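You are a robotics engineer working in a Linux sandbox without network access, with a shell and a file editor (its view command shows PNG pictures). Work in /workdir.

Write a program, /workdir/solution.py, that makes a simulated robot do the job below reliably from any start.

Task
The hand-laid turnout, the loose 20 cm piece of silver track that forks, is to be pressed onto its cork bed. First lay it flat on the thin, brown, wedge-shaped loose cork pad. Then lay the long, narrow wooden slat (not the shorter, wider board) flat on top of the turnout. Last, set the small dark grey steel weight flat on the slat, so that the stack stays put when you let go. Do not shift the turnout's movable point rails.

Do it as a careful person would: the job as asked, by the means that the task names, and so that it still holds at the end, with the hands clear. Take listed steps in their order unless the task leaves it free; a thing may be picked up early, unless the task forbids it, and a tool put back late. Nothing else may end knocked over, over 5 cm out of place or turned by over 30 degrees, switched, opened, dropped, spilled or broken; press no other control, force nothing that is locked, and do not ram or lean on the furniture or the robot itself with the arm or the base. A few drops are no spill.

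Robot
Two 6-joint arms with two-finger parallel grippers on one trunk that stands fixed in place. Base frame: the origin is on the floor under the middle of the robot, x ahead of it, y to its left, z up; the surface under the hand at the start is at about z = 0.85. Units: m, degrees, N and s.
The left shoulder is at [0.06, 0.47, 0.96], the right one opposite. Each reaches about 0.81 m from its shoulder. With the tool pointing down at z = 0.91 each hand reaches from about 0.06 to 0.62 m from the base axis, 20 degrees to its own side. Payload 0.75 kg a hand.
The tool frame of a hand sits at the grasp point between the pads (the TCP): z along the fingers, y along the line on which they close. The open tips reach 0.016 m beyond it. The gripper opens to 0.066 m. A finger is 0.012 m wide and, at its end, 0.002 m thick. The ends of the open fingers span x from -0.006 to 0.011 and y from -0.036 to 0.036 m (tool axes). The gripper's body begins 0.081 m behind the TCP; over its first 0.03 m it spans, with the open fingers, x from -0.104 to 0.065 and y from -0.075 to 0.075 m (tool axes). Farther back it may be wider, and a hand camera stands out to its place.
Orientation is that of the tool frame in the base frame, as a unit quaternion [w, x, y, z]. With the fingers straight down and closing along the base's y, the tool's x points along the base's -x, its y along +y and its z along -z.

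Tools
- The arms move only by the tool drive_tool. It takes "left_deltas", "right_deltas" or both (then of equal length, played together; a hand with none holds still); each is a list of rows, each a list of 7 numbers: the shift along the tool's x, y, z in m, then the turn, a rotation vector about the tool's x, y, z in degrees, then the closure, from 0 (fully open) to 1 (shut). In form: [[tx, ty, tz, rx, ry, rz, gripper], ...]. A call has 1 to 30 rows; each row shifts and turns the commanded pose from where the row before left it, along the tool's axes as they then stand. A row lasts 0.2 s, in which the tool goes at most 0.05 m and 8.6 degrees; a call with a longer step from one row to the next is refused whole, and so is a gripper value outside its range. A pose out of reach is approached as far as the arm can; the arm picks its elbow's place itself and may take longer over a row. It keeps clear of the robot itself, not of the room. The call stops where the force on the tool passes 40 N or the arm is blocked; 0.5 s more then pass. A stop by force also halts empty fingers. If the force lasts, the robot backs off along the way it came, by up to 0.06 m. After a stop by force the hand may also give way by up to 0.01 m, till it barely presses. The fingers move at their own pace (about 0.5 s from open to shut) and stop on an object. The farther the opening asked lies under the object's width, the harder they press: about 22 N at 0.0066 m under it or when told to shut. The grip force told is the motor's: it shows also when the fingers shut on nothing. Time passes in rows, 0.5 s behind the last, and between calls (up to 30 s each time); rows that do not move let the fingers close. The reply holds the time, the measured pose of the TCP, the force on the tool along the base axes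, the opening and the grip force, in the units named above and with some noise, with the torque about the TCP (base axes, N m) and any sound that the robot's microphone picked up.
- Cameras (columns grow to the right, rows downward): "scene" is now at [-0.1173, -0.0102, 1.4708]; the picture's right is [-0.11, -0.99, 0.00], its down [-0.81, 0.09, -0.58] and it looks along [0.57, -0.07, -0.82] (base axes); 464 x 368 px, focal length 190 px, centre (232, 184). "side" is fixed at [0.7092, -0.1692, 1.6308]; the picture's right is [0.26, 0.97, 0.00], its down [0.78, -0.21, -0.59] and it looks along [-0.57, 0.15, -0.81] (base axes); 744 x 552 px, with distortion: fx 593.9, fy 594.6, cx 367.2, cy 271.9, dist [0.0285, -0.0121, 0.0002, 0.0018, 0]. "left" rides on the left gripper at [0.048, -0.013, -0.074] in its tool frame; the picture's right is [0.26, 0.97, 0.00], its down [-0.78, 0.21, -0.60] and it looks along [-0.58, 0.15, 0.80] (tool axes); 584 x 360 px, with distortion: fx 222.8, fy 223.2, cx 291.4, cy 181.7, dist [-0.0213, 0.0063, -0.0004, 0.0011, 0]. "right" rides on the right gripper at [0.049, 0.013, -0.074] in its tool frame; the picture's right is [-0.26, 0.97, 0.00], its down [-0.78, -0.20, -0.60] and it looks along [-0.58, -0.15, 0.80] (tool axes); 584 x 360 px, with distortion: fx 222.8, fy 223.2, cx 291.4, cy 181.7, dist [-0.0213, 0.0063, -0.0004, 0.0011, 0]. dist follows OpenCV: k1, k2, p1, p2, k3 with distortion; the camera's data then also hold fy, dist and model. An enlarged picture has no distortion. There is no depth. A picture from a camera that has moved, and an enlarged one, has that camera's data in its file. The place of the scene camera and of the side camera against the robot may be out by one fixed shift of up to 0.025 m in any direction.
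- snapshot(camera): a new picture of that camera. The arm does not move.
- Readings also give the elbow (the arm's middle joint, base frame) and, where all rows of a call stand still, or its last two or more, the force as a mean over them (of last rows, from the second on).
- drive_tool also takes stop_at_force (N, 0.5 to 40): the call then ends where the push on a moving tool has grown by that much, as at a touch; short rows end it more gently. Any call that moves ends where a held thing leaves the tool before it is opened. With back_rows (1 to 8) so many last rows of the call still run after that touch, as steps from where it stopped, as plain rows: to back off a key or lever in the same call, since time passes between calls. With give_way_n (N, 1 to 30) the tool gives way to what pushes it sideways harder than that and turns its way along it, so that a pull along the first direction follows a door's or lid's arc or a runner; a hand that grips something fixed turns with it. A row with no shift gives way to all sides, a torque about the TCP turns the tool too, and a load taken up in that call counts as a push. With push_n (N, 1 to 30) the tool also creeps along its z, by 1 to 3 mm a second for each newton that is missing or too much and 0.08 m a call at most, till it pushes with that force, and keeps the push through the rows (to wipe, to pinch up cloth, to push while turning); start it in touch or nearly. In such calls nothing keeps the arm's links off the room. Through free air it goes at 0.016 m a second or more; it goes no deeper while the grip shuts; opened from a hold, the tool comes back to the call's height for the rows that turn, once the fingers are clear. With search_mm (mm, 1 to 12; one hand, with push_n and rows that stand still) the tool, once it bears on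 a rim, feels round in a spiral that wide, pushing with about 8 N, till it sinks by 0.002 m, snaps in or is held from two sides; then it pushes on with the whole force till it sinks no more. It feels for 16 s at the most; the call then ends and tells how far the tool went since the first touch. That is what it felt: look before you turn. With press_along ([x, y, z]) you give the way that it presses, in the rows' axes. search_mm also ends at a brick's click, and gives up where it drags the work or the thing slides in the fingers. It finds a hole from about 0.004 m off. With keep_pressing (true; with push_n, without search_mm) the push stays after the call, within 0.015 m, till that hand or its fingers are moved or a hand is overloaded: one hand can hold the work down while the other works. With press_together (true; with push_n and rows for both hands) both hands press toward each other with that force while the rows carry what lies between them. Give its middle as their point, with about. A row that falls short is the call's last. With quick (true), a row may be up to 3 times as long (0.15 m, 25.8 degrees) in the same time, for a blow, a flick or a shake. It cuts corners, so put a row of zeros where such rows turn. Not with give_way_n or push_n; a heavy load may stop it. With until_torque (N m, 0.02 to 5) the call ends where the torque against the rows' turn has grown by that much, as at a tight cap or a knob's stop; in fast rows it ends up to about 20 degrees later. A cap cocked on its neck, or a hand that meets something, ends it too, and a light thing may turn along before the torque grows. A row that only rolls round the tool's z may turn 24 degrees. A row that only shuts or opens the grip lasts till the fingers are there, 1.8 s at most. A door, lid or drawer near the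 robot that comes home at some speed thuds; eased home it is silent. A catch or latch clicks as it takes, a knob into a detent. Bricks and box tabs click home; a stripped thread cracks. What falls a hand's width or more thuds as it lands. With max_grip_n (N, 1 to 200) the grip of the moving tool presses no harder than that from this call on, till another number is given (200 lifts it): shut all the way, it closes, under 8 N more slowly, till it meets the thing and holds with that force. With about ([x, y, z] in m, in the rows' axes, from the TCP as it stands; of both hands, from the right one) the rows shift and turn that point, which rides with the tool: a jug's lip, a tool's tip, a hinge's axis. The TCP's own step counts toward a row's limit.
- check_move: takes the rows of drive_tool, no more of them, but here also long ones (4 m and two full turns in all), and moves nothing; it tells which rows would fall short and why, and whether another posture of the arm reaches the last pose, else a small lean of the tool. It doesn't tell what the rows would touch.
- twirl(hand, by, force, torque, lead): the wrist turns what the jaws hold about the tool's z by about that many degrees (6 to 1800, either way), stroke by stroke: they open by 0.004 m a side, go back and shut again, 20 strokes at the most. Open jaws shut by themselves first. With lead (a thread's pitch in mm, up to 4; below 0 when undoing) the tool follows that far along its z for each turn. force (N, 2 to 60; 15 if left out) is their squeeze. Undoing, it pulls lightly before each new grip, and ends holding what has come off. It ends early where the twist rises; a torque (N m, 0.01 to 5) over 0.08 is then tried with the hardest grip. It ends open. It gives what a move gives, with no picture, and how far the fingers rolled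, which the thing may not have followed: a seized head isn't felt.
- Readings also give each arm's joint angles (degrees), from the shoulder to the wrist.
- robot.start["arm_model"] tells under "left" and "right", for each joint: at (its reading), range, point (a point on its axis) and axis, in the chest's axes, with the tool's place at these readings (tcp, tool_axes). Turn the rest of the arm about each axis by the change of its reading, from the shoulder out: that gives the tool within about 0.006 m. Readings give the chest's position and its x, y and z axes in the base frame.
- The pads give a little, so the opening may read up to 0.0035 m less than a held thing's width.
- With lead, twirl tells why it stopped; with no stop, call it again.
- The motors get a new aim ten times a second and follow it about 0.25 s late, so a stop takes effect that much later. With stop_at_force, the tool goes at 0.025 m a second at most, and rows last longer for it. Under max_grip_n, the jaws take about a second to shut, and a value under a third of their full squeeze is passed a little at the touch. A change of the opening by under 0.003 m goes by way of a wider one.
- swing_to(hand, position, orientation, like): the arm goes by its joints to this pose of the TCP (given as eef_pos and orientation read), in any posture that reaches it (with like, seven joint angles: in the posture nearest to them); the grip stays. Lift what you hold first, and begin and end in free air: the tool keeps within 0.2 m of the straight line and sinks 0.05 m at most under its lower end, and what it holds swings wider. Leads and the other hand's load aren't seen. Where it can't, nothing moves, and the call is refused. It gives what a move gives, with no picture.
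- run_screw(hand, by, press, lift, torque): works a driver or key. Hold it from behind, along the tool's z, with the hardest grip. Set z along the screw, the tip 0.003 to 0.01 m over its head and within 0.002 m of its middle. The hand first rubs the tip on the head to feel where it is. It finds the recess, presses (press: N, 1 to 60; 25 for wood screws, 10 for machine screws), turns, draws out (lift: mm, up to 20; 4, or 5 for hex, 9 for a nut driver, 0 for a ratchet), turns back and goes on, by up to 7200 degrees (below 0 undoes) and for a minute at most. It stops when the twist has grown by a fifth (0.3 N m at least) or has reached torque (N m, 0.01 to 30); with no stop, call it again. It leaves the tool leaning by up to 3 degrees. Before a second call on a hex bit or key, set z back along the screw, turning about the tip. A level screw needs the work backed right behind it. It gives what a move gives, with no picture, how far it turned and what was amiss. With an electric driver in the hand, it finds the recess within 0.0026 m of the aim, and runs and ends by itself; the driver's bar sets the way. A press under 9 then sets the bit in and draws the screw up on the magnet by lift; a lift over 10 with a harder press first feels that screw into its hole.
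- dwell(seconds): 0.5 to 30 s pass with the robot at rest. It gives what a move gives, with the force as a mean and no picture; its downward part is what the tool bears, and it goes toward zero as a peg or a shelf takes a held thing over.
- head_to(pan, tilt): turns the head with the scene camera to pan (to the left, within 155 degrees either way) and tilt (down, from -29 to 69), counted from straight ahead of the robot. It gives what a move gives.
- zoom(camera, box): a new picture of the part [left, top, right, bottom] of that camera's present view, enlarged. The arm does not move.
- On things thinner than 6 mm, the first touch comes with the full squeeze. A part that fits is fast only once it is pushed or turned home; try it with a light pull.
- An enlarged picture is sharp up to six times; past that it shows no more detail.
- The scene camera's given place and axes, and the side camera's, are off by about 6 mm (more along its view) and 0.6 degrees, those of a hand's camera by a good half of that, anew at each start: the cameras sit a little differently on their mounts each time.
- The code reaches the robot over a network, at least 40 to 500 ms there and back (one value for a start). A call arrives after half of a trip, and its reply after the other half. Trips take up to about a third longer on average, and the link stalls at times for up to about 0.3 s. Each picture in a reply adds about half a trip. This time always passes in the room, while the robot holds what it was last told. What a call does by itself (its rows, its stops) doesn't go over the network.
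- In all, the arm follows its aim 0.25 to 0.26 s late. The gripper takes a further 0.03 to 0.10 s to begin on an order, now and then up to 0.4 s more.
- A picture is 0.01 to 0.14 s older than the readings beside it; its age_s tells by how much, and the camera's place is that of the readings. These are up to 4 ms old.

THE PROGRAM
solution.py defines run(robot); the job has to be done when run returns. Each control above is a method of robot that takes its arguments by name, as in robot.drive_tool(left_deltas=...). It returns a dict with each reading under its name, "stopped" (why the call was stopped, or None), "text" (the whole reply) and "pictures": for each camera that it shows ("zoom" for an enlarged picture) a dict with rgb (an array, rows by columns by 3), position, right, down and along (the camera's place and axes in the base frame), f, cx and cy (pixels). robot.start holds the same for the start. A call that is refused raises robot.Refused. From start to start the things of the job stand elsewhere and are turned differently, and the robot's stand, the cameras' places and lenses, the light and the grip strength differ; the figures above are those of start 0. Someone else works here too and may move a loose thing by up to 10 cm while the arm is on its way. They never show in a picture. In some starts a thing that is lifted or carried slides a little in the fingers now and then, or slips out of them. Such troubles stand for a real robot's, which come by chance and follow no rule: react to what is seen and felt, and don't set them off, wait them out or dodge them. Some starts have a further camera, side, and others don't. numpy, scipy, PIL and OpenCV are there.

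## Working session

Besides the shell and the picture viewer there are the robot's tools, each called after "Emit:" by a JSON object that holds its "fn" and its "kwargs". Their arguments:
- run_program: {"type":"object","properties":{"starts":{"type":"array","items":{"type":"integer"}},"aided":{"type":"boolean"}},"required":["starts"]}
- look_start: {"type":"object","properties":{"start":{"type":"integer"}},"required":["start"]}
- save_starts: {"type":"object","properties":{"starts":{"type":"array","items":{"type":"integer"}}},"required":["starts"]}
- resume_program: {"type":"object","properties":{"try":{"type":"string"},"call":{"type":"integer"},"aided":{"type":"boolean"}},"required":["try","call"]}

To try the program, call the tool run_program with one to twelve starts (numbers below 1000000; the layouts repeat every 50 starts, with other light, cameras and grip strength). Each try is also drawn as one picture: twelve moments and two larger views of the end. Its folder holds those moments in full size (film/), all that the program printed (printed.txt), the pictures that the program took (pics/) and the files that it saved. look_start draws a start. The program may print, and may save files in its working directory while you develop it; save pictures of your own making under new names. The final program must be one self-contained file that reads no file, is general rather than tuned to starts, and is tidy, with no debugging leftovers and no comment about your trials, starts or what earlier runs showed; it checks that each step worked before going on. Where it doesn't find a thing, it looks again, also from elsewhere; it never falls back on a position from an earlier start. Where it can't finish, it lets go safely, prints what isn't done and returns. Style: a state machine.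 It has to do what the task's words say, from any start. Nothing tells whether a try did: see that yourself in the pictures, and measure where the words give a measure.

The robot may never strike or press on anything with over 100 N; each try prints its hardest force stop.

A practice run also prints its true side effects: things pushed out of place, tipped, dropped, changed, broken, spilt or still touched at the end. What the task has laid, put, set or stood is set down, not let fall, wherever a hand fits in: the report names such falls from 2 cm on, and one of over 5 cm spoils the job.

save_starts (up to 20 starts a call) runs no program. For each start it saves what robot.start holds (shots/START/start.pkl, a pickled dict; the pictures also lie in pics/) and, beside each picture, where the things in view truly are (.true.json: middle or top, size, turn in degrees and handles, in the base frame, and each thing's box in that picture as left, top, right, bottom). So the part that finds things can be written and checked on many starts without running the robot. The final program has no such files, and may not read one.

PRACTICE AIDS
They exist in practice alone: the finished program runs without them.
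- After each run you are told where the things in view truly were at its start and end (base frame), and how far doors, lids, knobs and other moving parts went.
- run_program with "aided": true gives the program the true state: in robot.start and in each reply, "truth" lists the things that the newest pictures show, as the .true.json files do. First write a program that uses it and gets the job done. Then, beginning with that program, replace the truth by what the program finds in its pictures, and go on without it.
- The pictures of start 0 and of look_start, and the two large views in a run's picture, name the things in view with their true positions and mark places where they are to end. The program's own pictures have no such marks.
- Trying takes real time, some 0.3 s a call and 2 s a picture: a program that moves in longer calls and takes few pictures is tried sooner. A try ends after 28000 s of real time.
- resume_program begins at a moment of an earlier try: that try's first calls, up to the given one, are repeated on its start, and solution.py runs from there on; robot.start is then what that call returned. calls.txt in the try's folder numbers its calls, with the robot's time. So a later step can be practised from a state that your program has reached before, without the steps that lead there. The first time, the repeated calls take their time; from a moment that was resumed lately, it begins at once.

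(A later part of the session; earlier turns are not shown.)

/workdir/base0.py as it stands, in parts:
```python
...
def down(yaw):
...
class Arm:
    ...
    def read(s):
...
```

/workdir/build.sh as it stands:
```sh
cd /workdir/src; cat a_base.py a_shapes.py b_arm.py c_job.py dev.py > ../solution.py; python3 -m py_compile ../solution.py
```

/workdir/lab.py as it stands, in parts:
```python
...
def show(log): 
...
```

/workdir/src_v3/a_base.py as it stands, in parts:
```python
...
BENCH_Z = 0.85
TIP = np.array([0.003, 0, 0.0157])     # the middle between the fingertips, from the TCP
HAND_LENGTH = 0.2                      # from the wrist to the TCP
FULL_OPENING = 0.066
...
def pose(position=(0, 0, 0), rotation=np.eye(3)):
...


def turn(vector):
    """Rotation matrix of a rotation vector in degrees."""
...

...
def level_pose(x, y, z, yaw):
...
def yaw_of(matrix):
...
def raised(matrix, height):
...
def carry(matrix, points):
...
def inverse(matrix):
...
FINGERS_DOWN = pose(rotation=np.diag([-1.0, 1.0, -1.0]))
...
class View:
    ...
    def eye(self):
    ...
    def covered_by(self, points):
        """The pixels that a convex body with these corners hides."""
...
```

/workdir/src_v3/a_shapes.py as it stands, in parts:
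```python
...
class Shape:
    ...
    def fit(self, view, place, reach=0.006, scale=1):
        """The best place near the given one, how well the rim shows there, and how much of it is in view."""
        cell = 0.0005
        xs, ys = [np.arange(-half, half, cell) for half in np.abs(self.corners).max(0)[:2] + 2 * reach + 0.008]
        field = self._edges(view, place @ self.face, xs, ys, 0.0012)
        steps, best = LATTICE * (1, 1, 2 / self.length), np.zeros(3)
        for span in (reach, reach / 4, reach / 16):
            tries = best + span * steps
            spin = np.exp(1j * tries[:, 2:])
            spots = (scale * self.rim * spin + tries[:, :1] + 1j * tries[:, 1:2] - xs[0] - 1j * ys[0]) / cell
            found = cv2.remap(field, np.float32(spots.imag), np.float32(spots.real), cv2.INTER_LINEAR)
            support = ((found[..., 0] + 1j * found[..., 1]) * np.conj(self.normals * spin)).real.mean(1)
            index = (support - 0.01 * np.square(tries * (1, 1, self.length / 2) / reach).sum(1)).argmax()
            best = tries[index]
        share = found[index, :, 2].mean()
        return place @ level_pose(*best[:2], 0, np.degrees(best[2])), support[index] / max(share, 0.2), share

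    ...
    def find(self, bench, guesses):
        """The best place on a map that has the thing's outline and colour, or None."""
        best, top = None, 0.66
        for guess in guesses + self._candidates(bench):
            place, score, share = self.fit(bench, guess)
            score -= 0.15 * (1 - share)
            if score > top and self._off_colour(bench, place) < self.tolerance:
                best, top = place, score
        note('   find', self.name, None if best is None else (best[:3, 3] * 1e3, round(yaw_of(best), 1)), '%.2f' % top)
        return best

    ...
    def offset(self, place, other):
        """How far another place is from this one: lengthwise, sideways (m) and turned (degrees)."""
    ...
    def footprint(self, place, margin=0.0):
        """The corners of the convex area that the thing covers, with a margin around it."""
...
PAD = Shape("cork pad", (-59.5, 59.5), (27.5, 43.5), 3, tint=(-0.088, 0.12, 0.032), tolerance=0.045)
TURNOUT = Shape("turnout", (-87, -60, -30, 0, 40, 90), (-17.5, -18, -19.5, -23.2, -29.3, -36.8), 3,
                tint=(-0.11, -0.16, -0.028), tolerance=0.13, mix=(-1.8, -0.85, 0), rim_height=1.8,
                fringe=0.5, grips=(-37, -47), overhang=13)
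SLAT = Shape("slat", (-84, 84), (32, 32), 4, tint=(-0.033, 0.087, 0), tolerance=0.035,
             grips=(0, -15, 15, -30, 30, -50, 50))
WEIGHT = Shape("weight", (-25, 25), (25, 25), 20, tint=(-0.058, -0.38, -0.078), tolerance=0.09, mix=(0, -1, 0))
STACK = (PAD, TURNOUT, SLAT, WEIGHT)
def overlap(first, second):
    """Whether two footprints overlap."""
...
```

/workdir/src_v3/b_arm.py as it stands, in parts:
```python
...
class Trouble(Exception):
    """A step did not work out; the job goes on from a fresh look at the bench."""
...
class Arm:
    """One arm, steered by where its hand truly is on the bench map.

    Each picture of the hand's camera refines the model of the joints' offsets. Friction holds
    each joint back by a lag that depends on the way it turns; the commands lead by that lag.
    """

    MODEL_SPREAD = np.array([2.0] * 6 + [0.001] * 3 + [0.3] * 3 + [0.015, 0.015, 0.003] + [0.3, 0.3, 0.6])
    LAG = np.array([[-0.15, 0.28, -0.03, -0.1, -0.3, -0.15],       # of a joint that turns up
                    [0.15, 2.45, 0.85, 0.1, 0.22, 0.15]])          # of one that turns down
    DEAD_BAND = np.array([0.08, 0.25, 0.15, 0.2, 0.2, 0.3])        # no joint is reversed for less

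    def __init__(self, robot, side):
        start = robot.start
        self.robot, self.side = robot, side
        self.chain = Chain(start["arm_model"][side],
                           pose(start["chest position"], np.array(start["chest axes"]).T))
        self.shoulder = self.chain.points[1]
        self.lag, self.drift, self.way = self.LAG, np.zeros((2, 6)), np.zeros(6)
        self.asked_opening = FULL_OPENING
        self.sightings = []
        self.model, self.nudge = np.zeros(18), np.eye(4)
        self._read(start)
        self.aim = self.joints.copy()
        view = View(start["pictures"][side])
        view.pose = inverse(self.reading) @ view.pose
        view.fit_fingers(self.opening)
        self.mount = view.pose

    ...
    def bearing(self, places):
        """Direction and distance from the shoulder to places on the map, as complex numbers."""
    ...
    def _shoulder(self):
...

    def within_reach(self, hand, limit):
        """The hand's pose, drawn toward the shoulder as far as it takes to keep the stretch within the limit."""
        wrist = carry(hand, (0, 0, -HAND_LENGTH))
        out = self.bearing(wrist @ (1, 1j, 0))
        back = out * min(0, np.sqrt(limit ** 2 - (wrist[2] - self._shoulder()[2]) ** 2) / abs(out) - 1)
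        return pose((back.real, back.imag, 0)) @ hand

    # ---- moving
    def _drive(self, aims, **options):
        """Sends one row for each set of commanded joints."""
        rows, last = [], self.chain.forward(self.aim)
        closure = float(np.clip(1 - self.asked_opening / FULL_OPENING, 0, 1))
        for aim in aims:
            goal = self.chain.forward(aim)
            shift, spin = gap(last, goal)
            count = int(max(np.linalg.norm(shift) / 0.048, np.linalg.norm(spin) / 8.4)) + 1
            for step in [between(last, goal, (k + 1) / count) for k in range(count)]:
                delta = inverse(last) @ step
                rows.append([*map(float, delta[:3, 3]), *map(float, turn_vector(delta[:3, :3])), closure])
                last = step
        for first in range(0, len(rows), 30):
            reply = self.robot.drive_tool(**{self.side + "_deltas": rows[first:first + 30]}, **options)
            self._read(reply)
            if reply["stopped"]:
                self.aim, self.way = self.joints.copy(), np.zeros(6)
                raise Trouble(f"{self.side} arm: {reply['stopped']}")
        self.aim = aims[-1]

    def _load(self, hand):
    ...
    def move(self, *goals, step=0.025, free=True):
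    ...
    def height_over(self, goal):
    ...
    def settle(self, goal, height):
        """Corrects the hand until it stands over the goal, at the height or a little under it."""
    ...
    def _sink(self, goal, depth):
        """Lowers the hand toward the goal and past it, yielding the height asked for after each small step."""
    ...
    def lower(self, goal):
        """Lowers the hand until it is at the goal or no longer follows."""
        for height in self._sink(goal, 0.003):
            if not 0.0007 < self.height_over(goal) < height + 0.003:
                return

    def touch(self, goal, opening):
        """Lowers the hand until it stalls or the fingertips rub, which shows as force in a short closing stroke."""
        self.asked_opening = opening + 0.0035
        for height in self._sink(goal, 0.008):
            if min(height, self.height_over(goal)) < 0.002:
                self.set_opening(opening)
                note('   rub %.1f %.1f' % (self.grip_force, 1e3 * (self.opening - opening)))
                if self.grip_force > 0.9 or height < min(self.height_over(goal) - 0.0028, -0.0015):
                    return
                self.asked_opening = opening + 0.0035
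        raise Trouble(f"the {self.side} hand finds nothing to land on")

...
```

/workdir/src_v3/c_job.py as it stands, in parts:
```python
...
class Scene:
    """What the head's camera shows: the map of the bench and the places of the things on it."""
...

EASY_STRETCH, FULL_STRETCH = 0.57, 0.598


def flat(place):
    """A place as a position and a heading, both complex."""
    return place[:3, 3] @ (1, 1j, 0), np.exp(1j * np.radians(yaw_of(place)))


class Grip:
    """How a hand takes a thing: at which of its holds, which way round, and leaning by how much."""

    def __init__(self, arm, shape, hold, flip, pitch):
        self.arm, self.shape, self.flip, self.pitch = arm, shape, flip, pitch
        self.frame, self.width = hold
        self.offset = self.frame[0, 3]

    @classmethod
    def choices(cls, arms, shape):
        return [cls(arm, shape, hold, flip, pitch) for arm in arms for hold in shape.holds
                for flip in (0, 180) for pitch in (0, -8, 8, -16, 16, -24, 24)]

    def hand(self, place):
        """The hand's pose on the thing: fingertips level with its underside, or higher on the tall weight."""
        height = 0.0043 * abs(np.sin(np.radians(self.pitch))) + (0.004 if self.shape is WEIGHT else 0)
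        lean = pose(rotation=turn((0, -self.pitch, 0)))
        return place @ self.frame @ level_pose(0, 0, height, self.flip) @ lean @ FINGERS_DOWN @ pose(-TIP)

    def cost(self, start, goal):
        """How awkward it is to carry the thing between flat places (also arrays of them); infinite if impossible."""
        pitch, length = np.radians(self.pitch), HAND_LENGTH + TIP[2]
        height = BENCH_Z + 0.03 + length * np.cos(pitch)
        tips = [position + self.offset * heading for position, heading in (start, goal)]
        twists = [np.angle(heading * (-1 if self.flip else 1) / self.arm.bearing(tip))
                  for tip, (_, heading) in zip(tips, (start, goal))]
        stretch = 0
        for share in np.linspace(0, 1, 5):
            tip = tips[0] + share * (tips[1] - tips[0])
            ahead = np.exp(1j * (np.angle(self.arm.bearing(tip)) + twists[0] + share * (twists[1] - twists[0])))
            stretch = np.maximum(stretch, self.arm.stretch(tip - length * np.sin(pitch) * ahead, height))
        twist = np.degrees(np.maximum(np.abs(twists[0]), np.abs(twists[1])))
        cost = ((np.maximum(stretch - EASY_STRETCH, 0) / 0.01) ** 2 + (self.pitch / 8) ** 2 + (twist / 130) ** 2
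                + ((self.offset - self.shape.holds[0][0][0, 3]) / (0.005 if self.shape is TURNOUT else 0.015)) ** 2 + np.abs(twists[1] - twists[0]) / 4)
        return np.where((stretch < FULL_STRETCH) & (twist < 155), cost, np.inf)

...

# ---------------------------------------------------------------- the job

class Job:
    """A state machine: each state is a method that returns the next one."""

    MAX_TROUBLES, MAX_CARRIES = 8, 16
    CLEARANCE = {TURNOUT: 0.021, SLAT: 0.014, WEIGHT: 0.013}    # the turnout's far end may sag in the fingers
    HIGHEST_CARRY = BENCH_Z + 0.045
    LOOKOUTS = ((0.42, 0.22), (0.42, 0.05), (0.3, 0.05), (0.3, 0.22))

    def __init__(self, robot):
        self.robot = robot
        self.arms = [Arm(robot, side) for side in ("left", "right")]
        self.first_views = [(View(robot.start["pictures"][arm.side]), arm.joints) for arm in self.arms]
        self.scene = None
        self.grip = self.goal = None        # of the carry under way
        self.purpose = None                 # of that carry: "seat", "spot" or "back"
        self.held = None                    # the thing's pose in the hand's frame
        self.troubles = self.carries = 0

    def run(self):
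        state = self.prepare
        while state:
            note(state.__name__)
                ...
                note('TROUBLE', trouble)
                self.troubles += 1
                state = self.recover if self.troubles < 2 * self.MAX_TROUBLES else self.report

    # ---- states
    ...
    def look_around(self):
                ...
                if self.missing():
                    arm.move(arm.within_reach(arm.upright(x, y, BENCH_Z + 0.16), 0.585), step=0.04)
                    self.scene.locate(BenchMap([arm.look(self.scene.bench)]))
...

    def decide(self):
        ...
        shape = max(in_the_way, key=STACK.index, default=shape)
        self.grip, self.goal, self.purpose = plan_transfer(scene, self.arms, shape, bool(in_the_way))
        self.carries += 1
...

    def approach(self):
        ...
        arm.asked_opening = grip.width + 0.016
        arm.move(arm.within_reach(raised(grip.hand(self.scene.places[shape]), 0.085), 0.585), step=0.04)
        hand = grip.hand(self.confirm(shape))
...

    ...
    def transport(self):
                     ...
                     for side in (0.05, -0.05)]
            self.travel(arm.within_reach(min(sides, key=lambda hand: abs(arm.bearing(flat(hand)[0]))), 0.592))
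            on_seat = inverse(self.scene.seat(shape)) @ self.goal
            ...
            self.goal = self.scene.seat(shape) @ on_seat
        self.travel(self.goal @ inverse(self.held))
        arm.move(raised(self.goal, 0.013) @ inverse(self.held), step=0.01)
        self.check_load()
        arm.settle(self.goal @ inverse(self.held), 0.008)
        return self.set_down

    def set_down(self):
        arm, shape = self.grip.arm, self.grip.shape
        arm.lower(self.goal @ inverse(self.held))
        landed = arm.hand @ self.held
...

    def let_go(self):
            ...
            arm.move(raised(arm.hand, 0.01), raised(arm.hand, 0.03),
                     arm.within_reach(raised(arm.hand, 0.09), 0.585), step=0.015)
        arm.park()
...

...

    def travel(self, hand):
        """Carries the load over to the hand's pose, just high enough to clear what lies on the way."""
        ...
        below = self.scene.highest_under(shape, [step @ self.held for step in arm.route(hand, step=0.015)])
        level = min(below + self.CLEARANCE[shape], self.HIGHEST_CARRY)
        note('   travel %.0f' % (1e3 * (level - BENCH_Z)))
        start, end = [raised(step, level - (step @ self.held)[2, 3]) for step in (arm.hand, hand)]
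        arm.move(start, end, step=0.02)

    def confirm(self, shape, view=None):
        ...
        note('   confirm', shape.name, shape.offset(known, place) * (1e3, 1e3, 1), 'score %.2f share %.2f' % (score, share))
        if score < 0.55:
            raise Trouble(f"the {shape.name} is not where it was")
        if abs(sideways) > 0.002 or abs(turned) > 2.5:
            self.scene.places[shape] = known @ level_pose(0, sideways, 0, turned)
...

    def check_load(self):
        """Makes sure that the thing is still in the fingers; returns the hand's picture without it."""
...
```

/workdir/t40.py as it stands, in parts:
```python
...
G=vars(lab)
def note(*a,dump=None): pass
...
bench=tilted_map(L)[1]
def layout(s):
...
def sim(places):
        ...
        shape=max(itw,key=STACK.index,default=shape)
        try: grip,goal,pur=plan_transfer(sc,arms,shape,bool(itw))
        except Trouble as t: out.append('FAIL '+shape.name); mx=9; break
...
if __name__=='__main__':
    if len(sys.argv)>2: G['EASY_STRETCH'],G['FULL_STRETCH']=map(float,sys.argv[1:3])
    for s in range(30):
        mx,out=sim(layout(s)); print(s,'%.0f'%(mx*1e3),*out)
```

```bash
cd /workdir && python3 - <<'E'
import re
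def sub(path,old,new,count=1):
    s=open(path).read(); assert s.count(old)>=1,(path,old); assert count!=1 or s.count(old)==1,(path,old,s.count(old)); open(path,'w').write(s.replace(old,new))
A,S,B,C='src/a_base.py','src/a_shapes.py','src/b_arm.py','src/c_job.py'
# ---- arm
sub(B,'''    DEAD_BAND = np.array([0.08, 0.25, 0.15, 0.2, 0.2, 0.3])        # no joint is reversed for less
''','''    DEAD_BAND = np.array([0.08, 0.25, 0.15, 0.2, 0.2, 0.3])        # no joint is reversed for less
    FULL_STRETCH = 0.587    # from shoulder to wrist; in a straighter arm, friction reads as a force that stops it
''')
sub(B,'''        self.asked_opening = FULL_OPENING
''','''        self.asked_opening, self.easy_stretch = FULL_OPENING, 0.555
''')
sub(B,'''    def within_reach(self, hand, limit):
        """The hand's pose, drawn toward the shoulder as far as it takes to keep the stretch within the limit."""
        wrist = carry(hand, (0, 0, -HAND_LENGTH))
        out = self.bearing(wrist @ (1, 1j, 0))
        back = out * min(0, np.sqrt(limit ** 2 - (wrist[2] - self._shoulder()[2]) ** 2) / abs(out) - 1)
        return pose((back.real, back.imag, 0)) @ hand
''','''    def within_reach(self, hand):
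        """The hand's pose, drawn toward the shoulder as far as it takes to keep the elbow well bent."""
        wrist = carry(hand, (0, 0, -HAND_LENGTH))
        out = self.bearing(wrist @ (1, 1j, 0))
        reach = np.sqrt((self.easy_stretch + 0.023) ** 2 - (wrist[2] - self._shoulder()[2]) ** 2)
        back = out * min(0, reach / abs(out) - 1)
        return pose((back.real, back.imag, 0)) @ hand

    def leaning(self, hand):
        """The hand's pose, leant about the fingertips toward the shoulder if it is out of reach otherwise."""
        tip = pose(carry(hand, TIP))
        axis = -1j * np.exp(1j * np.angle(self.bearing(tip[:3, 3] @ (1, 1j, 0))))
        for angle in range(13):
            leant = tip @ pose(rotation=turn((angle * axis.real, angle * axis.imag, 0))) @ inverse(tip) @ hand
            wrist = carry(leant, (0, 0, -HAND_LENGTH))
            if self.stretch(wrist @ (1, 1j, 0), wrist[2] + 0.015) < self.FULL_STRETCH:
                break
        return leant
''')
sub(B,'''                self.aim, self.way = self.joints.copy(), np.zeros(6)
                raise''','''                self.aim, self.way = self.joints.copy(), np.zeros(6)
                if "force" in reply["stopped"]:
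                    self.easy_stretch = max(self.easy_stretch - 0.008, 0.53)
                raise''')
sub(B,'''        """Lowers the hand until it is at the goal or no longer follows."""
        for height in self._sink(goal, 0.003):
            if not 0.0007 < self.height_over(goal) < height + 0.003:
                return
''','''        """Lowers the hand until it is at the goal, or no longer follows though asked to go past it."""
        for height in self._sink(goal, 0.003):
            if self.height_over(goal) < 0.0007 or height < min(self.height_over(goal) - 0.003, 0):
                return
''')
sub(B,'min(self.height_over(goal) - 0.0028, -0.0015)','min(self.height_over(goal) - 0.0036, -0.002)')
# ---- shapes
sub(S,'support[index] / max(share, 0.2), share','support[index] / max(share, 0.1), share')
sub(S,'''            score -= 0.15 * (1 - share)
            if score > top and''','''            score -= 0.15 * (1 - share)
            if score > top and share > 0.2 and''')
# ---- planning
s=open(C).read()
a=s.index('EASY_STRETCH, FULL_STRETCH'); b=s.index('# ---------------------------------------------------------------- the job')
s=s[:a]+'''def flat(place):
    """A place as a position and a heading, both complex."""
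    return place[:3, 3] @ (1, 1j, 0), np.exp(1j * np.radians(yaw_of(place)))


class Grip:
    """How a hand takes a thing: at which of its holds, which way round, and leaning by how much."""

    def __init__(self, arm, shape, hold, flip, pitch):
        self.arm, self.shape, self.flip, self.pitch = arm, shape, flip, pitch
        self.frame, self.width = hold
        self.offset = self.frame[0, 3]
        self.drags = shape is TURNOUT and pitch != 0    # in leaning fingers it pivots, and its far end stays down
        self.key = (arm.side, shape.name, self.offset, flip, pitch)

    @classmethod
    def choices(cls, arms, shape):
        return [cls(arm, shape, hold, flip, pitch) for arm in arms for hold in shape.holds
                for flip in (0, 180) for pitch in (0, -8, 8, -16, 16, -24, 24)]

    def hand(self, place):
        """The hand's pose on the thing: fingertips level with its underside, or higher on the tall weight."""
        height = 0.0043 * abs(np.sin(np.radians(self.pitch))) + (0.004 if self.shape is WEIGHT else 0)
        lean = pose(rotation=turn((0, -self.pitch, 0)))
        return place @ self.frame @ level_pose(0, 0, height, self.flip) @ lean @ FINGERS_DOWN @ pose(-TIP)

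    def cost(self, start, goal, gain=0.0):
        """How awkward it is to carry the thing between flat places (also arrays of them); infinite if impossible.

        `gain` is the reach that the hand may add at the goal by leaning.
        """
        pitch, length = np.radians(self.pitch), HAND_LENGTH + TIP[2]
        height = BENCH_Z + 0.025 + length * np.cos(pitch)
        tips = [position + self.offset * heading for position, heading in (start, goal)]
        twists = [np.angle(heading * (-1 if self.flip else 1) / self.arm.bearing(tip))
                  for tip, (_, heading) in zip(tips, (start, goal))]
        twist, swing = np.maximum(np.abs(twists[0]), np.abs(twists[1])), twists[1] - twists[0]
        longest, possible = 0, twist < np.radians(155)
        for share in np.linspace(0, 1, 5):
            tip = tips[0] + share * (tips[1] - tips[0])
            ahead = np.exp(1j * (np.angle(self.arm.bearing(tip)) + twists[0] + share * swing))
            stretch = self.arm.stretch(tip - length * np.sin(pitch) * ahead, height)
            longest, possible = np.maximum(longest, stretch), possible & (stretch < Arm.FULL_STRETCH + share * gain)
        off_centre = (self.offset - self.shape.holds[0][0][0, 3]) / (0.003 if self.shape is TURNOUT else 0.015)
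        cost = ((np.maximum(longest - self.arm.easy_stretch, 0) / 0.013) ** 3 + (self.pitch / 8) ** 2
                + (twist / np.radians(130)) ** 2 + np.abs(swing) / 4 + off_centre ** 2)
        if self.drags:
            cost = cost + 25 + np.abs(tips[1] - tips[0]) / 0.004 + np.abs(np.angle(goal[1] / start[1], deg=True))
        return np.where(possible, cost, np.inf)

    def cost_to_seat(self, start, seat):
        return np.inf + 0 * start[0].real if self.drags else self.cost(start, flat(seat), gain=0.04)

    def crowding(self, place, room):
        """The cost of other things lying where the open fingers come down."""
        position, heading = flat(place)
        fingers = position + heading * (self.offset + np.array([1j, -1j]) * (self.width / 2 + 0.007))
        return (max(0, 0.01 - room(fingers).min()) / 0.003) ** 2


def free_spots(shape, room):
    """The flat places where a thing can be put down on the bench, and what it costs that some are cramped."""
    xs, ys, yaws = np.meshgrid(np.arange(0.18, 0.52, 0.015), np.arange(-0.3, 0.3, 0.015), np.arange(0, 360, 15))
    positions, headings = (xs + 1j * ys).ravel(), np.exp(1j * np.radians(yaws.ravel()))
    axis = np.linspace(-0.5, 0.5, 15)[:, None] * (shape.length - shape.width)
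    space = room(positions + headings * axis).min(0) - 0.7 * shape.width
    usable = (space > 0.006) & (room(positions) > shape.width / 2 + 0.02)
    return (positions[usable], headings[usable]), (np.maximum(0.025 - space[usable], 0) / 0.01) ** 2


def plan_transfer(scene, arms, shape, aside, failed):
    """The grip, the goal and the purpose of the next carry; grips that have failed before count as worse.

    The goal is the thing's seat if one hand can well bring it there and it is not to go aside,
    else a free spot from where it can be brought there.
    """
    place, room = scene.places[shape], scene.room(shape)
    grips = Grip.choices(arms, shape)
    seats = [scene.seat(shape if not aside else TURNOUT) @ level_pose(0, 0, 0, flip)
             for flip in range(0, 360, shape.period)]
    taking = {grip: grip.crowding(place, room) + 2 * failed.count(grip.key) for grip in grips}
    options = [(taking[grip] + grip.cost_to_seat(flat(place), seat), grip, seat, "seat")
               for grip in grips for seat in seats if not aside]
    spots, cramped = free_spots(shape, room)
    if len(cramped):
        onward = np.min([grip.cost_to_seat(spots, seat) for grip in grips for seat in seats], 0)
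        detour = 8 + cramped + (np.minimum(onward, 60) if aside else onward)
        detour[np.abs(spots[0] - flat(place)[0]) < 0.02] = np.inf
        for grip in grips:
            costs = taking[grip] + grip.cost(flat(place), spots) + detour
            position, heading = spots[0][costs.argmin()], spots[1][costs.argmin()]
            spot = level_pose(position.real, position.imag, BENCH_Z, np.angle(heading, deg=True))
            options.append((costs.min(), grip, spot, "spot"))
    cost, *plan = min(options, key=lambda option: option[0], default=(np.inf,))
    if np.isinf(cost):
        raise Trouble(f"no hand can bring the {shape.name} to its place")
    note('PLAN', shape.name, plan[0].arm.side, 'offset', round(plan[0].offset, 3), 'flip', plan[0].flip, 'pitch', plan[0].pitch, plan[2], plan[1][:3, 3], round(yaw_of(plan[1])), 'cost %.1f' % cost)
    return plan


'''+s[b:]
open(C,'w').write(s)
sub(C,'TURNOUT: 0.021','TURNOUT: 0.024')
sub(C,'''        self.troubles = self.carries = 0
''','''        self.failed = []                    # the keys of the grips that ended in trouble
        self.doubted = {}                   # places at which a hand's camera has missed a thing
        self.troubles = self.carries = 0
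''')
sub(C,'''                self.troubles += 1
''','''                self.troubles += 1
                self.failed += [self.grip.key] if self.grip else []
''')
sub(C,'BENCH_Z + 0.16), 0.585)','BENCH_Z + 0.16))')
sub(C,'shape, bool(in_the_way))','shape, bool(in_the_way), self.failed)')
sub(C,'0.085), 0.585)','0.085))')
sub(C,'0.09), 0.585)','0.09))')
sub(C,'abs(arm.bearing(flat(hand)[0]))), 0.592))','abs(arm.bearing(flat(hand)[0])))))')
sub(C,'''        self.travel(self.goal @ inverse(self.held))
        arm.move(raised(self.goal, 0.013) @ inverse(self.held), step=0.01)
        self.check_load()
        arm.settle(self.goal @ inverse(self.held), 0.008)
''','''        hand = self.hand_at_goal()
        self.travel(hand)
        arm.move(raised(hand, 0.013), step=0.01)
        self.check_load()
        arm.settle(hand, 0.008)
''')
sub(C,'arm.lower(self.goal @ inverse(self.held))','arm.lower(self.hand_at_goal())')
sub(C,'''    def travel(self, hand):''','''    def hand_at_goal(self):
        return self.grip.arm.leaning(self.goal @ inverse(self.held))

    def travel(self, hand):''')
sub(C,'''        level = min(below + self.CLEARANCE[shape], self.HIGHEST_CARRY)
        note('   travel %.0f' % (1e3 * (level - BENCH_Z)))
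        start, end = [raised(step, level - (step @ self.held)[2, 3]) for step in (arm.hand, hand)]
        arm.move(start, end, step=0.02)
''','''        ends = []
        for end in (arm.hand, hand):
            load = end @ self.held
            lift = below + self.CLEARANCE[shape] - carry(load, shape.corners)[:, 2].min()
            ends.append(raised(end, min(lift, self.HIGHEST_CARRY - load[2, 3])))
        note('   travel', [round(1e3 * ((end @ self.held)[2, 3] - BENCH_Z)) for end in ends])
        arm.move(*ends, step=0.02)
''')
sub(C,'''        if score < 0.55:
            raise Trouble(f"the {shape.name} is not where it was")
''','''        if share < 0.1:
            return known
        if score < 0.55:
            seen_again = shape in self.doubted and all(np.abs(shape.offset(self.doubted[shape], known)) < (0.002, 0.0015, 1.5))
            if seen_again and score > 0.25:
                return known
            self.doubted[shape] = known
            raise Trouble(f"the {shape.name} is not where it was")
''')
s=open('t40.py').read().replace('bool(itw))','bool(itw),[])').replace("    if len(sys.argv)>2: G['EASY_STRETCH'],G['FULL_STRETCH']=map(float,sys.argv[1:3])\n    for s in range(30):","    for s in range(int(sys.argv[1]),int(sys.argv[2])):"); open('t40.py','w').write(s)
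E
sh build.sh; (python3 t40.py 0 15 > /tmp/a.txt &) ; time python3 t40.py 15 30 > /tmp/b.txt; sleep 20; cat /tmp/a.txt /tmp/b.txt
```

```text
0 568 Tr(o-37 f1 p0 487 452) Sl*(o0 f0 p0 520 568) Sr(o0 f1 p0 568 424) Wr(o0 f1 p8 554 405)
1 582 Tr(o-37 f1 p0 552 582) Sl*(o0 f0 p0 481 535) Sr(o0 f1 p8 560 554) Wl*(o0 f0 p0 565 567) Wr(o0 f0 p0 567 568)
2 567 Tr(o-37 f1 p0 510 386) Sl*(o0 f0 p8 529 567) Sr(o0 f1 p0 543 360) Wl*(o0 f1 p0 499 561) Wr(o0 f0 p0 561 363)
3 578 Tr(o-37 f0 p0 577 420) Sl(o15 f1 p24 505 570) Wr(o0 f0 p16 578 403)
4 587 Tl*(o-37 f1 p0 538 530) Tr(o-47 f0 p0 587 469) Sl*(o0 f1 p0 464 506) Sr(o-15 f0 p16 559 442) Wl*(o0 f1 p0 541 536) Wr(o0 f0 p8 561 488)
5 568 Tr(o-37 f0 p0 513 412) Sl*(o0 f1 p0 452 562) Sr(o0 f0 p8 560 417) Wr(o0 f0 p16 568 401)
6 573 Tr(o-37 f0 p0 555 409) Sl*(o0 f0 p0 497 558) Sr(o15 f1 p8 564 406) Wr(o0 f1 p16 573 400)
7 570 Tr(o-37 f1 p0 552 464) Sl*(o0 f0 p0 441 543) Sr(o0 f1 p8 567 401) Wl*(o0 f0 p16 570 530) Wr(o0 f1 p0 556 432)
8 568 Tl*(o-37 f0 p0 514 554) Tr(o-37 f1 p0 566 515) Sl*(o0 f0 p0 439 568) Sr(o0 f1 p0 568 491) Wl*(o0 f0 p0 458 561) Wr(o0 f1 p0 561 494)
9 568 Tr(o-37 f0 p0 513 484) Sl*(o0 f0 p0 455 568) Sr(o0 f1 p0 568 511) Wl*(o0 f1 p0 424 561) Wr(o0 f0 p0 561 514)
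10 581 Tl*(o-37 f0 p0 514 562) Tr(o-37 f1 p0 573 581) Sl(o-30 f0 p24 418 573) Wl*(o0 f1 p0 391 518) Wr(o0 f0 p16 563 575)
11 567 Tr(o-37 f0 p0 533 425) Sl*(o0 f1 p0 466 543) Sr(o0 f0 p8 567 429) Wl*(o0 f0 p0 370 561) Wr(o0 f1 p0 561 449)
12 561 Tr(o-37 f0 p0 489 319) Sl*(o0 f1 p8 467 560) Sr(o0 f0 p0 535 349) Wl*(o0 f0 p0 509 561) Wr(o0 f1 p0 561 352)
13 561 Tr(o-37 f0 p0 555 461) Sl*(o0 f1 p8 549 535) Sr(o0 f0 p0 560 497) Wl*(o0 f1 p0 490 561) Wr(o0 f0 p0 561 500)
14 567 Tr(o-37 f0 p0 533 396) Sl*(o0 f0 p0 464 543) Sr(o0 f1 p8 567 402) Wl*(o0 f1 p0 390 561) Wr(o0 f0 p0 561 426)
15 567 Tr(o-37 f1 p0 510 430) Sl*(o0 f1 p8 560 567) Sr(o0 f0 p0 563 404) Wl*(o0 f1 p0 485 561) Wr(o0 f0 p0 561 407)
16 568 Tl*(o-37 f1 p0 538 566) Tr(o-37 f0 p0 554 415) Sl*(o0 f1 p0 474 568) Sr(o0 f0 p0 568 451) Wl*(o0 f0 p0 545 561) Wr(o0 f1 p0 561 454)
17 567 Tr(o-37 f0 p0 513 506) Sl*(o0 f0 p0 491 548) Sr(o0 f1 p8 547 494) Wr(o0 f0 p8 567 507)
18 561 Tr(o-37 f0 p0 513 440) Sl*(o0 f1 p8 485 560) Sr(o0 f0 p0 535 476) Wl*(o0 f1 p0 490 561) Wr(o0 f0 p0 561 478)
19 557 Tr(o-37 f1 p0 487 483) Sl*(o0 f1 p0 503 555) Sr(o0 f0 p8 555 453) Wl*(o0 f1 p8 557 552) Wr(o0 f0 p0 555 468)
20 576 Tr(o-37 f0 p0 555 483) Sl*(o15 f1 p16 576 576) Sr(o0 f1 p0 551 487) Wl*(o0 f0 p0 543 561) Wr(o0 f1 p0 561 488)
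21 582 Tl(o-37 f0 p0 514 582) Sl(o-15 f1 p-8 563 580) Wl(o0 f0 p16 371 581)
22 575 Tl(o-37 f0 p0 490 570) Sl(o15 f1 p8 358 567) Wl(o0 f0 p8 484 575)
23 571 Tr(o-37 f1 p0 552 540) Sl*(o-15 f0 p16 571 550) Sr(o0 f1 p0 551 506) Wl*(o0 f1 p0 495 561) Wr(o0 f0 p0 561 508)
24 577 Tr(o-37 f1 p0 577 551) Sl*(o15 f1 p16 574 574) Sr(o0 f0 p0 527 517) Wl*(o0 f1 p0 507 561) Wr(o0 f0 p0 561 519)
25 568 Tr(o-37 f0 p0 513 484) Sl*(o-15 f0 p8 473 565) Sr(o15 f1 p8 565 464) Wr(o0 f1 p0 568 478)
26 565 Tr(o-37 f0 p0 541 465) Sl*(o0 f0 p16 565 543) Sr(o0 f1 p0 550 484) Wl*(o0 f1 p0 493 561) Wr(o0 f0 p0 561 486)
27 562 Tr(o-37 f0 p0 541 340) Sl*(o0 f1 p8 542 560) Sr(o0 f0 p0 562 364) Wl*(o0 f1 p0 451 561) Wr(o0 f0 p0 561 367)
28 566 Tr(o-37 f1 p0 552 517) Sl*(o0 f0 p16 564 546) Sr(o0 f1 p8 566 486) Wr(o0 f0 p8 562 489)
29 565 Tr(o-37 f0 p0 489 397) Sr(o-15 f0 p24 565 384) Wl*(o0 f0 p0 516 561) Wr(o0 f1 p0 561 410)
real	2m42.763s
user	2m35.359s
sys	0m1.201s
```

```bash
cd /workdir && cat > t43.py <<'E'
from t40 import *
G['note']=lambda *a,dump=None: print(*a)
pl=layout(4); 
sc=Scene.__new__(Scene); sc.places=pl; sc.bench=bench; sc.earlier={}
X=bench.points[...,0]; sc._clutter=lambda size: X>0.56
g,goal,p=plan_transfer(sc,arms,TURNOUT,False,[])
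P=bench.points@(1,1j,0); im=show(bench.log).copy(); im[sc.room(TURNOUT)(P)==0]//=2
im[bench.covered_by(TURNOUT.footprint(goal))]=(0,255,0)
for a in arms: im[np.abs(np.abs(a.bearing(P))-0.567)<0.0007]=(0,0,255)
cv2.imwrite('v/a.png',np.ascontiguousarray(im[::-1,::-1])[150:,200:850])
pl[TURNOUT]=goal; plan_transfer(sc,arms,TURNOUT,False,[])
E
python3 t43.py
```

```text
PLAN turnout left offset -0.037 flip 180 pitch 0 spot [0.35 0.08 0.85] 75 cost 34.2
PLAN turnout right offset -0.047 flip 0 pitch 0 seat [ 0.34 -0.06  0.85] 49 cost 22.4
```

View /workdir/v/a.png

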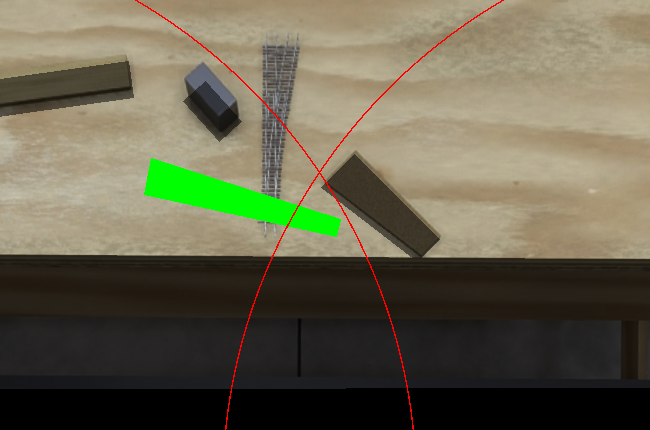

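```bash
cd /workdir && python3 - <<'E'
def sub(path,old,new):
    s=open(path).read(); assert s.count(old)==1,(path,old,s.count(old)); open(path,'w').write(s.replace(old,new))
C='src/c_job.py'
sub(C,'''    xs, ys, yaws = np.meshgrid(np.arange(0.18, 0.52, 0.015), np.arange(-0.3, 0.3, 0.015), np.arange(0, 360, 15))
    positions, headings = (xs + 1j * ys).ravel(), np.exp(1j * np.radians(yaws.ravel()))
    axis = np.linspace(-0.5, 0.5, 15)[:, None] * (shape.length - shape.width)
    space = room(positions + headings * axis).min(0) - 0.7 * shape.width
    usable = (space > 0.006) & (room(positions) > shape.width / 2 + 0.02)
    return (positions[usable], headings[usable]), (np.maximum(0.025 - space[usable], 0) / 0.01) ** 2
''','''    xs, ys, yaws = np.meshgrid(np.arange(0.18, 0.5, 0.012), np.arange(-0.25, 0.25, 0.012), np.arange(0, 360, 15))
    positions, headings = (xs + 1j * ys).ravel(), np.exp(1j * np.radians(yaws.ravel()))
    corners = shape.footprint(np.eye(4)) @ (1, 1j, 0)
    outline = np.linspace(corners, np.roll(corners, -1), 12, endpoint=False).ravel()
    frame, width = shape.holds[0]
    fingers = frame[0, 3] + np.array([1j, -1j]) * (width / 2 + 0.008)
    space = room(positions + headings * np.append(outline, fingers)[:, None]).min(0)
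    usable = space > 0.008
    return (positions[usable], headings[usable]), (np.maximum(0.025 - space[usable], 0) / 0.01) ** 2
''')
sub(C,'''    if len(cramped):
''','''    if len(cramped) and all(cost > 8 for cost, *_ in options):
''')
E
sh build.sh; python3 t43.py; cat > t44.py <<'E'
from t40 import *
import random
rng=np.random.default_rng(int(sys.argv[1]))
X,Y=bench.points[...,0],bench.points[...,1]
for k in range(int(sys.argv[2])):
    tx,ty=rng.choice([.359,.409]),rng.choice([-.01,.04])
    bench.clear=X>tx-0.118
    while True:
        pl={TURNOUT:level_pose(tx,ty+0.007,BENCH_Z,-3),PAD:level_pose(tx+rng.uniform(-.075,.107),ty+rng.uniform(-.2,-.075),BENCH_Z,rng.uniform(-180,180)),
            SLAT:level_pose(tx+rng.uniform(.01,.17),ty+rng.uniform(.04,.3),BENCH_Z,rng.uniform(-180,180)),WEIGHT:level_pose(tx+rng.uniform(-.1,.13),ty+rng.uniform(.05,.22),BENCH_Z,rng.uniform(-180,180))}
        mv=''
        if rng.random()<0.5:
            s=[TURNOUT,TURNOUT,SLAT,WEIGHT][rng.integers(4)]; d=rng.uniform(.04,.1)*np.exp(1j*rng.uniform(0,7)); pl[s]=pose((d.real,d.imag,0))@pl[s]@level_pose(0,0,0,rng.uniform(-20,20)); mv='moved '+s.name
        if not any(overlap(a.footprint(pl[a],0.005),b.footprint(pl[b],0.005)) for a in STACK for b in STACK if a is not b) and all(s.footprint(pl[s])[:,0].min()>tx-0.125 for s in STACK): break
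    desc=' '.join('%s(%.0f %.0f %.0f)'%(s.name[0].upper(),*(pl[s][:2,3]*1e3),yaw_of(pl[s])) for s in STACK)
    mx,out=sim(pl)
    flag=mx>0.584 or len(out)>6 or any(o[0]=='T' and (' p0' not in o or 'o-47' in o) for o in out)
    print('%.0f'%(mx*1e3),len(out),*([desc,mv,'\n     ',*out] if flag else []),flush=True)
E
sed -i 's/sc._clutter=lambda size: X>0.56/sc._clutter=lambda size: X>0.6/' t40.py
(timeout 500 python3 t44.py 1 30 > /tmp/a.txt &) ; timeout 500 python3 t44.py 2 30 > /tmp/b.txt; sleep 15; cat /tmp/a.txt /tmp/b.txt | grep -v "^[0-9]* [0-9]$"; cat /tmp/a.txt /tmp/b.txt | grep -c "^[0-9]"
```

```text
PLAN turnout left offset -0.037 flip 180 pitch 0 spot [0.34 0.06 0.85] 75 cost 17.0
PLAN turnout right offset -0.037 flip 0 pitch 0 seat [ 0.34 -0.06  0.85] 49 cost 5.8
612 5 C(502 -127 -122) T(409 -3 -3) S(490 144 48) W(325 166 -122) moved weight 
      Tr(o-37 f1 p0 577 612) Sl*(o0 f1 p0 555 563) Sr(o0 f0 p8 559 551) Wl*(o0 f0 p0 426 557) Wr(o0 f1 p8 553 553)
599 6 C(416 -51 -162) T(359 47 -3) S(510 259 -39) W(422 142 5) moved slat 
      Tl*(o-37 f0 p0 514 539) Tr(o-37 f1 p0 544 599) Sl*(o0 f0 p0 517 524) Sr(o0 f1 p0 569 569) Wl*(o0 f0 p0 508 555) Wr(o0 f0 p0 559 571)
9000 3 C(327 -156 97) T(359 47 -3) S(595 143 -107) W(339 104 54) moved slat 
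      Tl*(o-37 f0 p0 514 552) Tr(o-37 f0 p0 561 413) FAIL slat
584 6 C(395 -55 -101) T(359 47 -3) S(465 218 -20) W(351 208 -90) moved weight 
      Tl*(o-37 f0 p0 514 549) Tr(o-37 f1 p0 533 584) Sl*(o0 f0 p0 498 555) Sr(o0 f1 p0 538 553) Wl*(o0 f0 p0 416 556) Wr(o0 f1 p0 560 555)
588 6 C(471 -88 42) T(496 55 -11) S(500 331 -98) W(467 184 -165) moved turnout 
      Tl*(o-37 f0 p0 588 583) Tr(o-37 f0 p0 557 543) Sl*(o0 f0 p0 480 563) Sr(o0 f1 p8 559 551) Wl*(o0 f1 p0 517 542) Wr(o0 f0 p8 558 553)
584 6 C(397 -54 -162) T(409 47 -3) S(503 147 -22) W(360 242 -71)  
      Tl*(o-37 f0 p0 542 561) Tr(o-37 f0 p0 584 580) Sl*(o0 f0 p0 566 512) Sr(o0 f1 p16 564 506) Wl*(o0 f0 p0 403 562) Wr(o0 f1 p0 566 557)
60
```

```bash
cd /workdir && python3 - <<'E'
def sub(path,old,new):
    s=open(path).read(); assert s.count(old)==1,(path,old,s.count(old)); open(path,'w').write(s.replace(old,new))
B,C='src/b_arm.py','src/c_job.py'
sub(B,'''    FULL_STRETCH = 0.587    # from shoulder to wrist; in a straighter arm, friction reads as a force that stops it
''','''    # From shoulder to wrist. The straighter the arm, the sooner its friction reads as a force that stops it.
    EASY_STRETCH, SAFE_STRETCH, FULL_STRETCH = 0.555, 0.586, 0.599
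''')
sub(B,'FULL_OPENING, 0.555','FULL_OPENING, self.EASY_STRETCH')
sub(B,'< self.FULL_STRETCH:','< self.SAFE_STRETCH:')
sub(C,'gain=0.04)','gain=0.03)')
E
sh build.sh && grep -n "STRETCH" solution.py && tail -5 solution.py
```

```text
532:    EASY_STRETCH, SAFE_STRETCH, FULL_STRETCH = 0.555, 0.586, 0.599
541:        self.asked_opening, self.easy_stretch = FULL_OPENING, self.EASY_STRETCH
634:            if self.stretch(wrist @ (1, 1j, 0), wrist[2] + 0.015) < self.SAFE_STRETCH:
954:            longest, possible = np.maximum(longest, stretch), possible & (stretch < Arm.FULL_STRETCH + share * gain)
        Job(robot).run()
    except Exception:
        traceback.print_exc(); note(traceback.format_exc())
    finally:
        pickle.dump(robot.log, open('log.pkl', 'wb')); pickle.dump(DUMPS, open('dumps.pkl', 'wb'))
```

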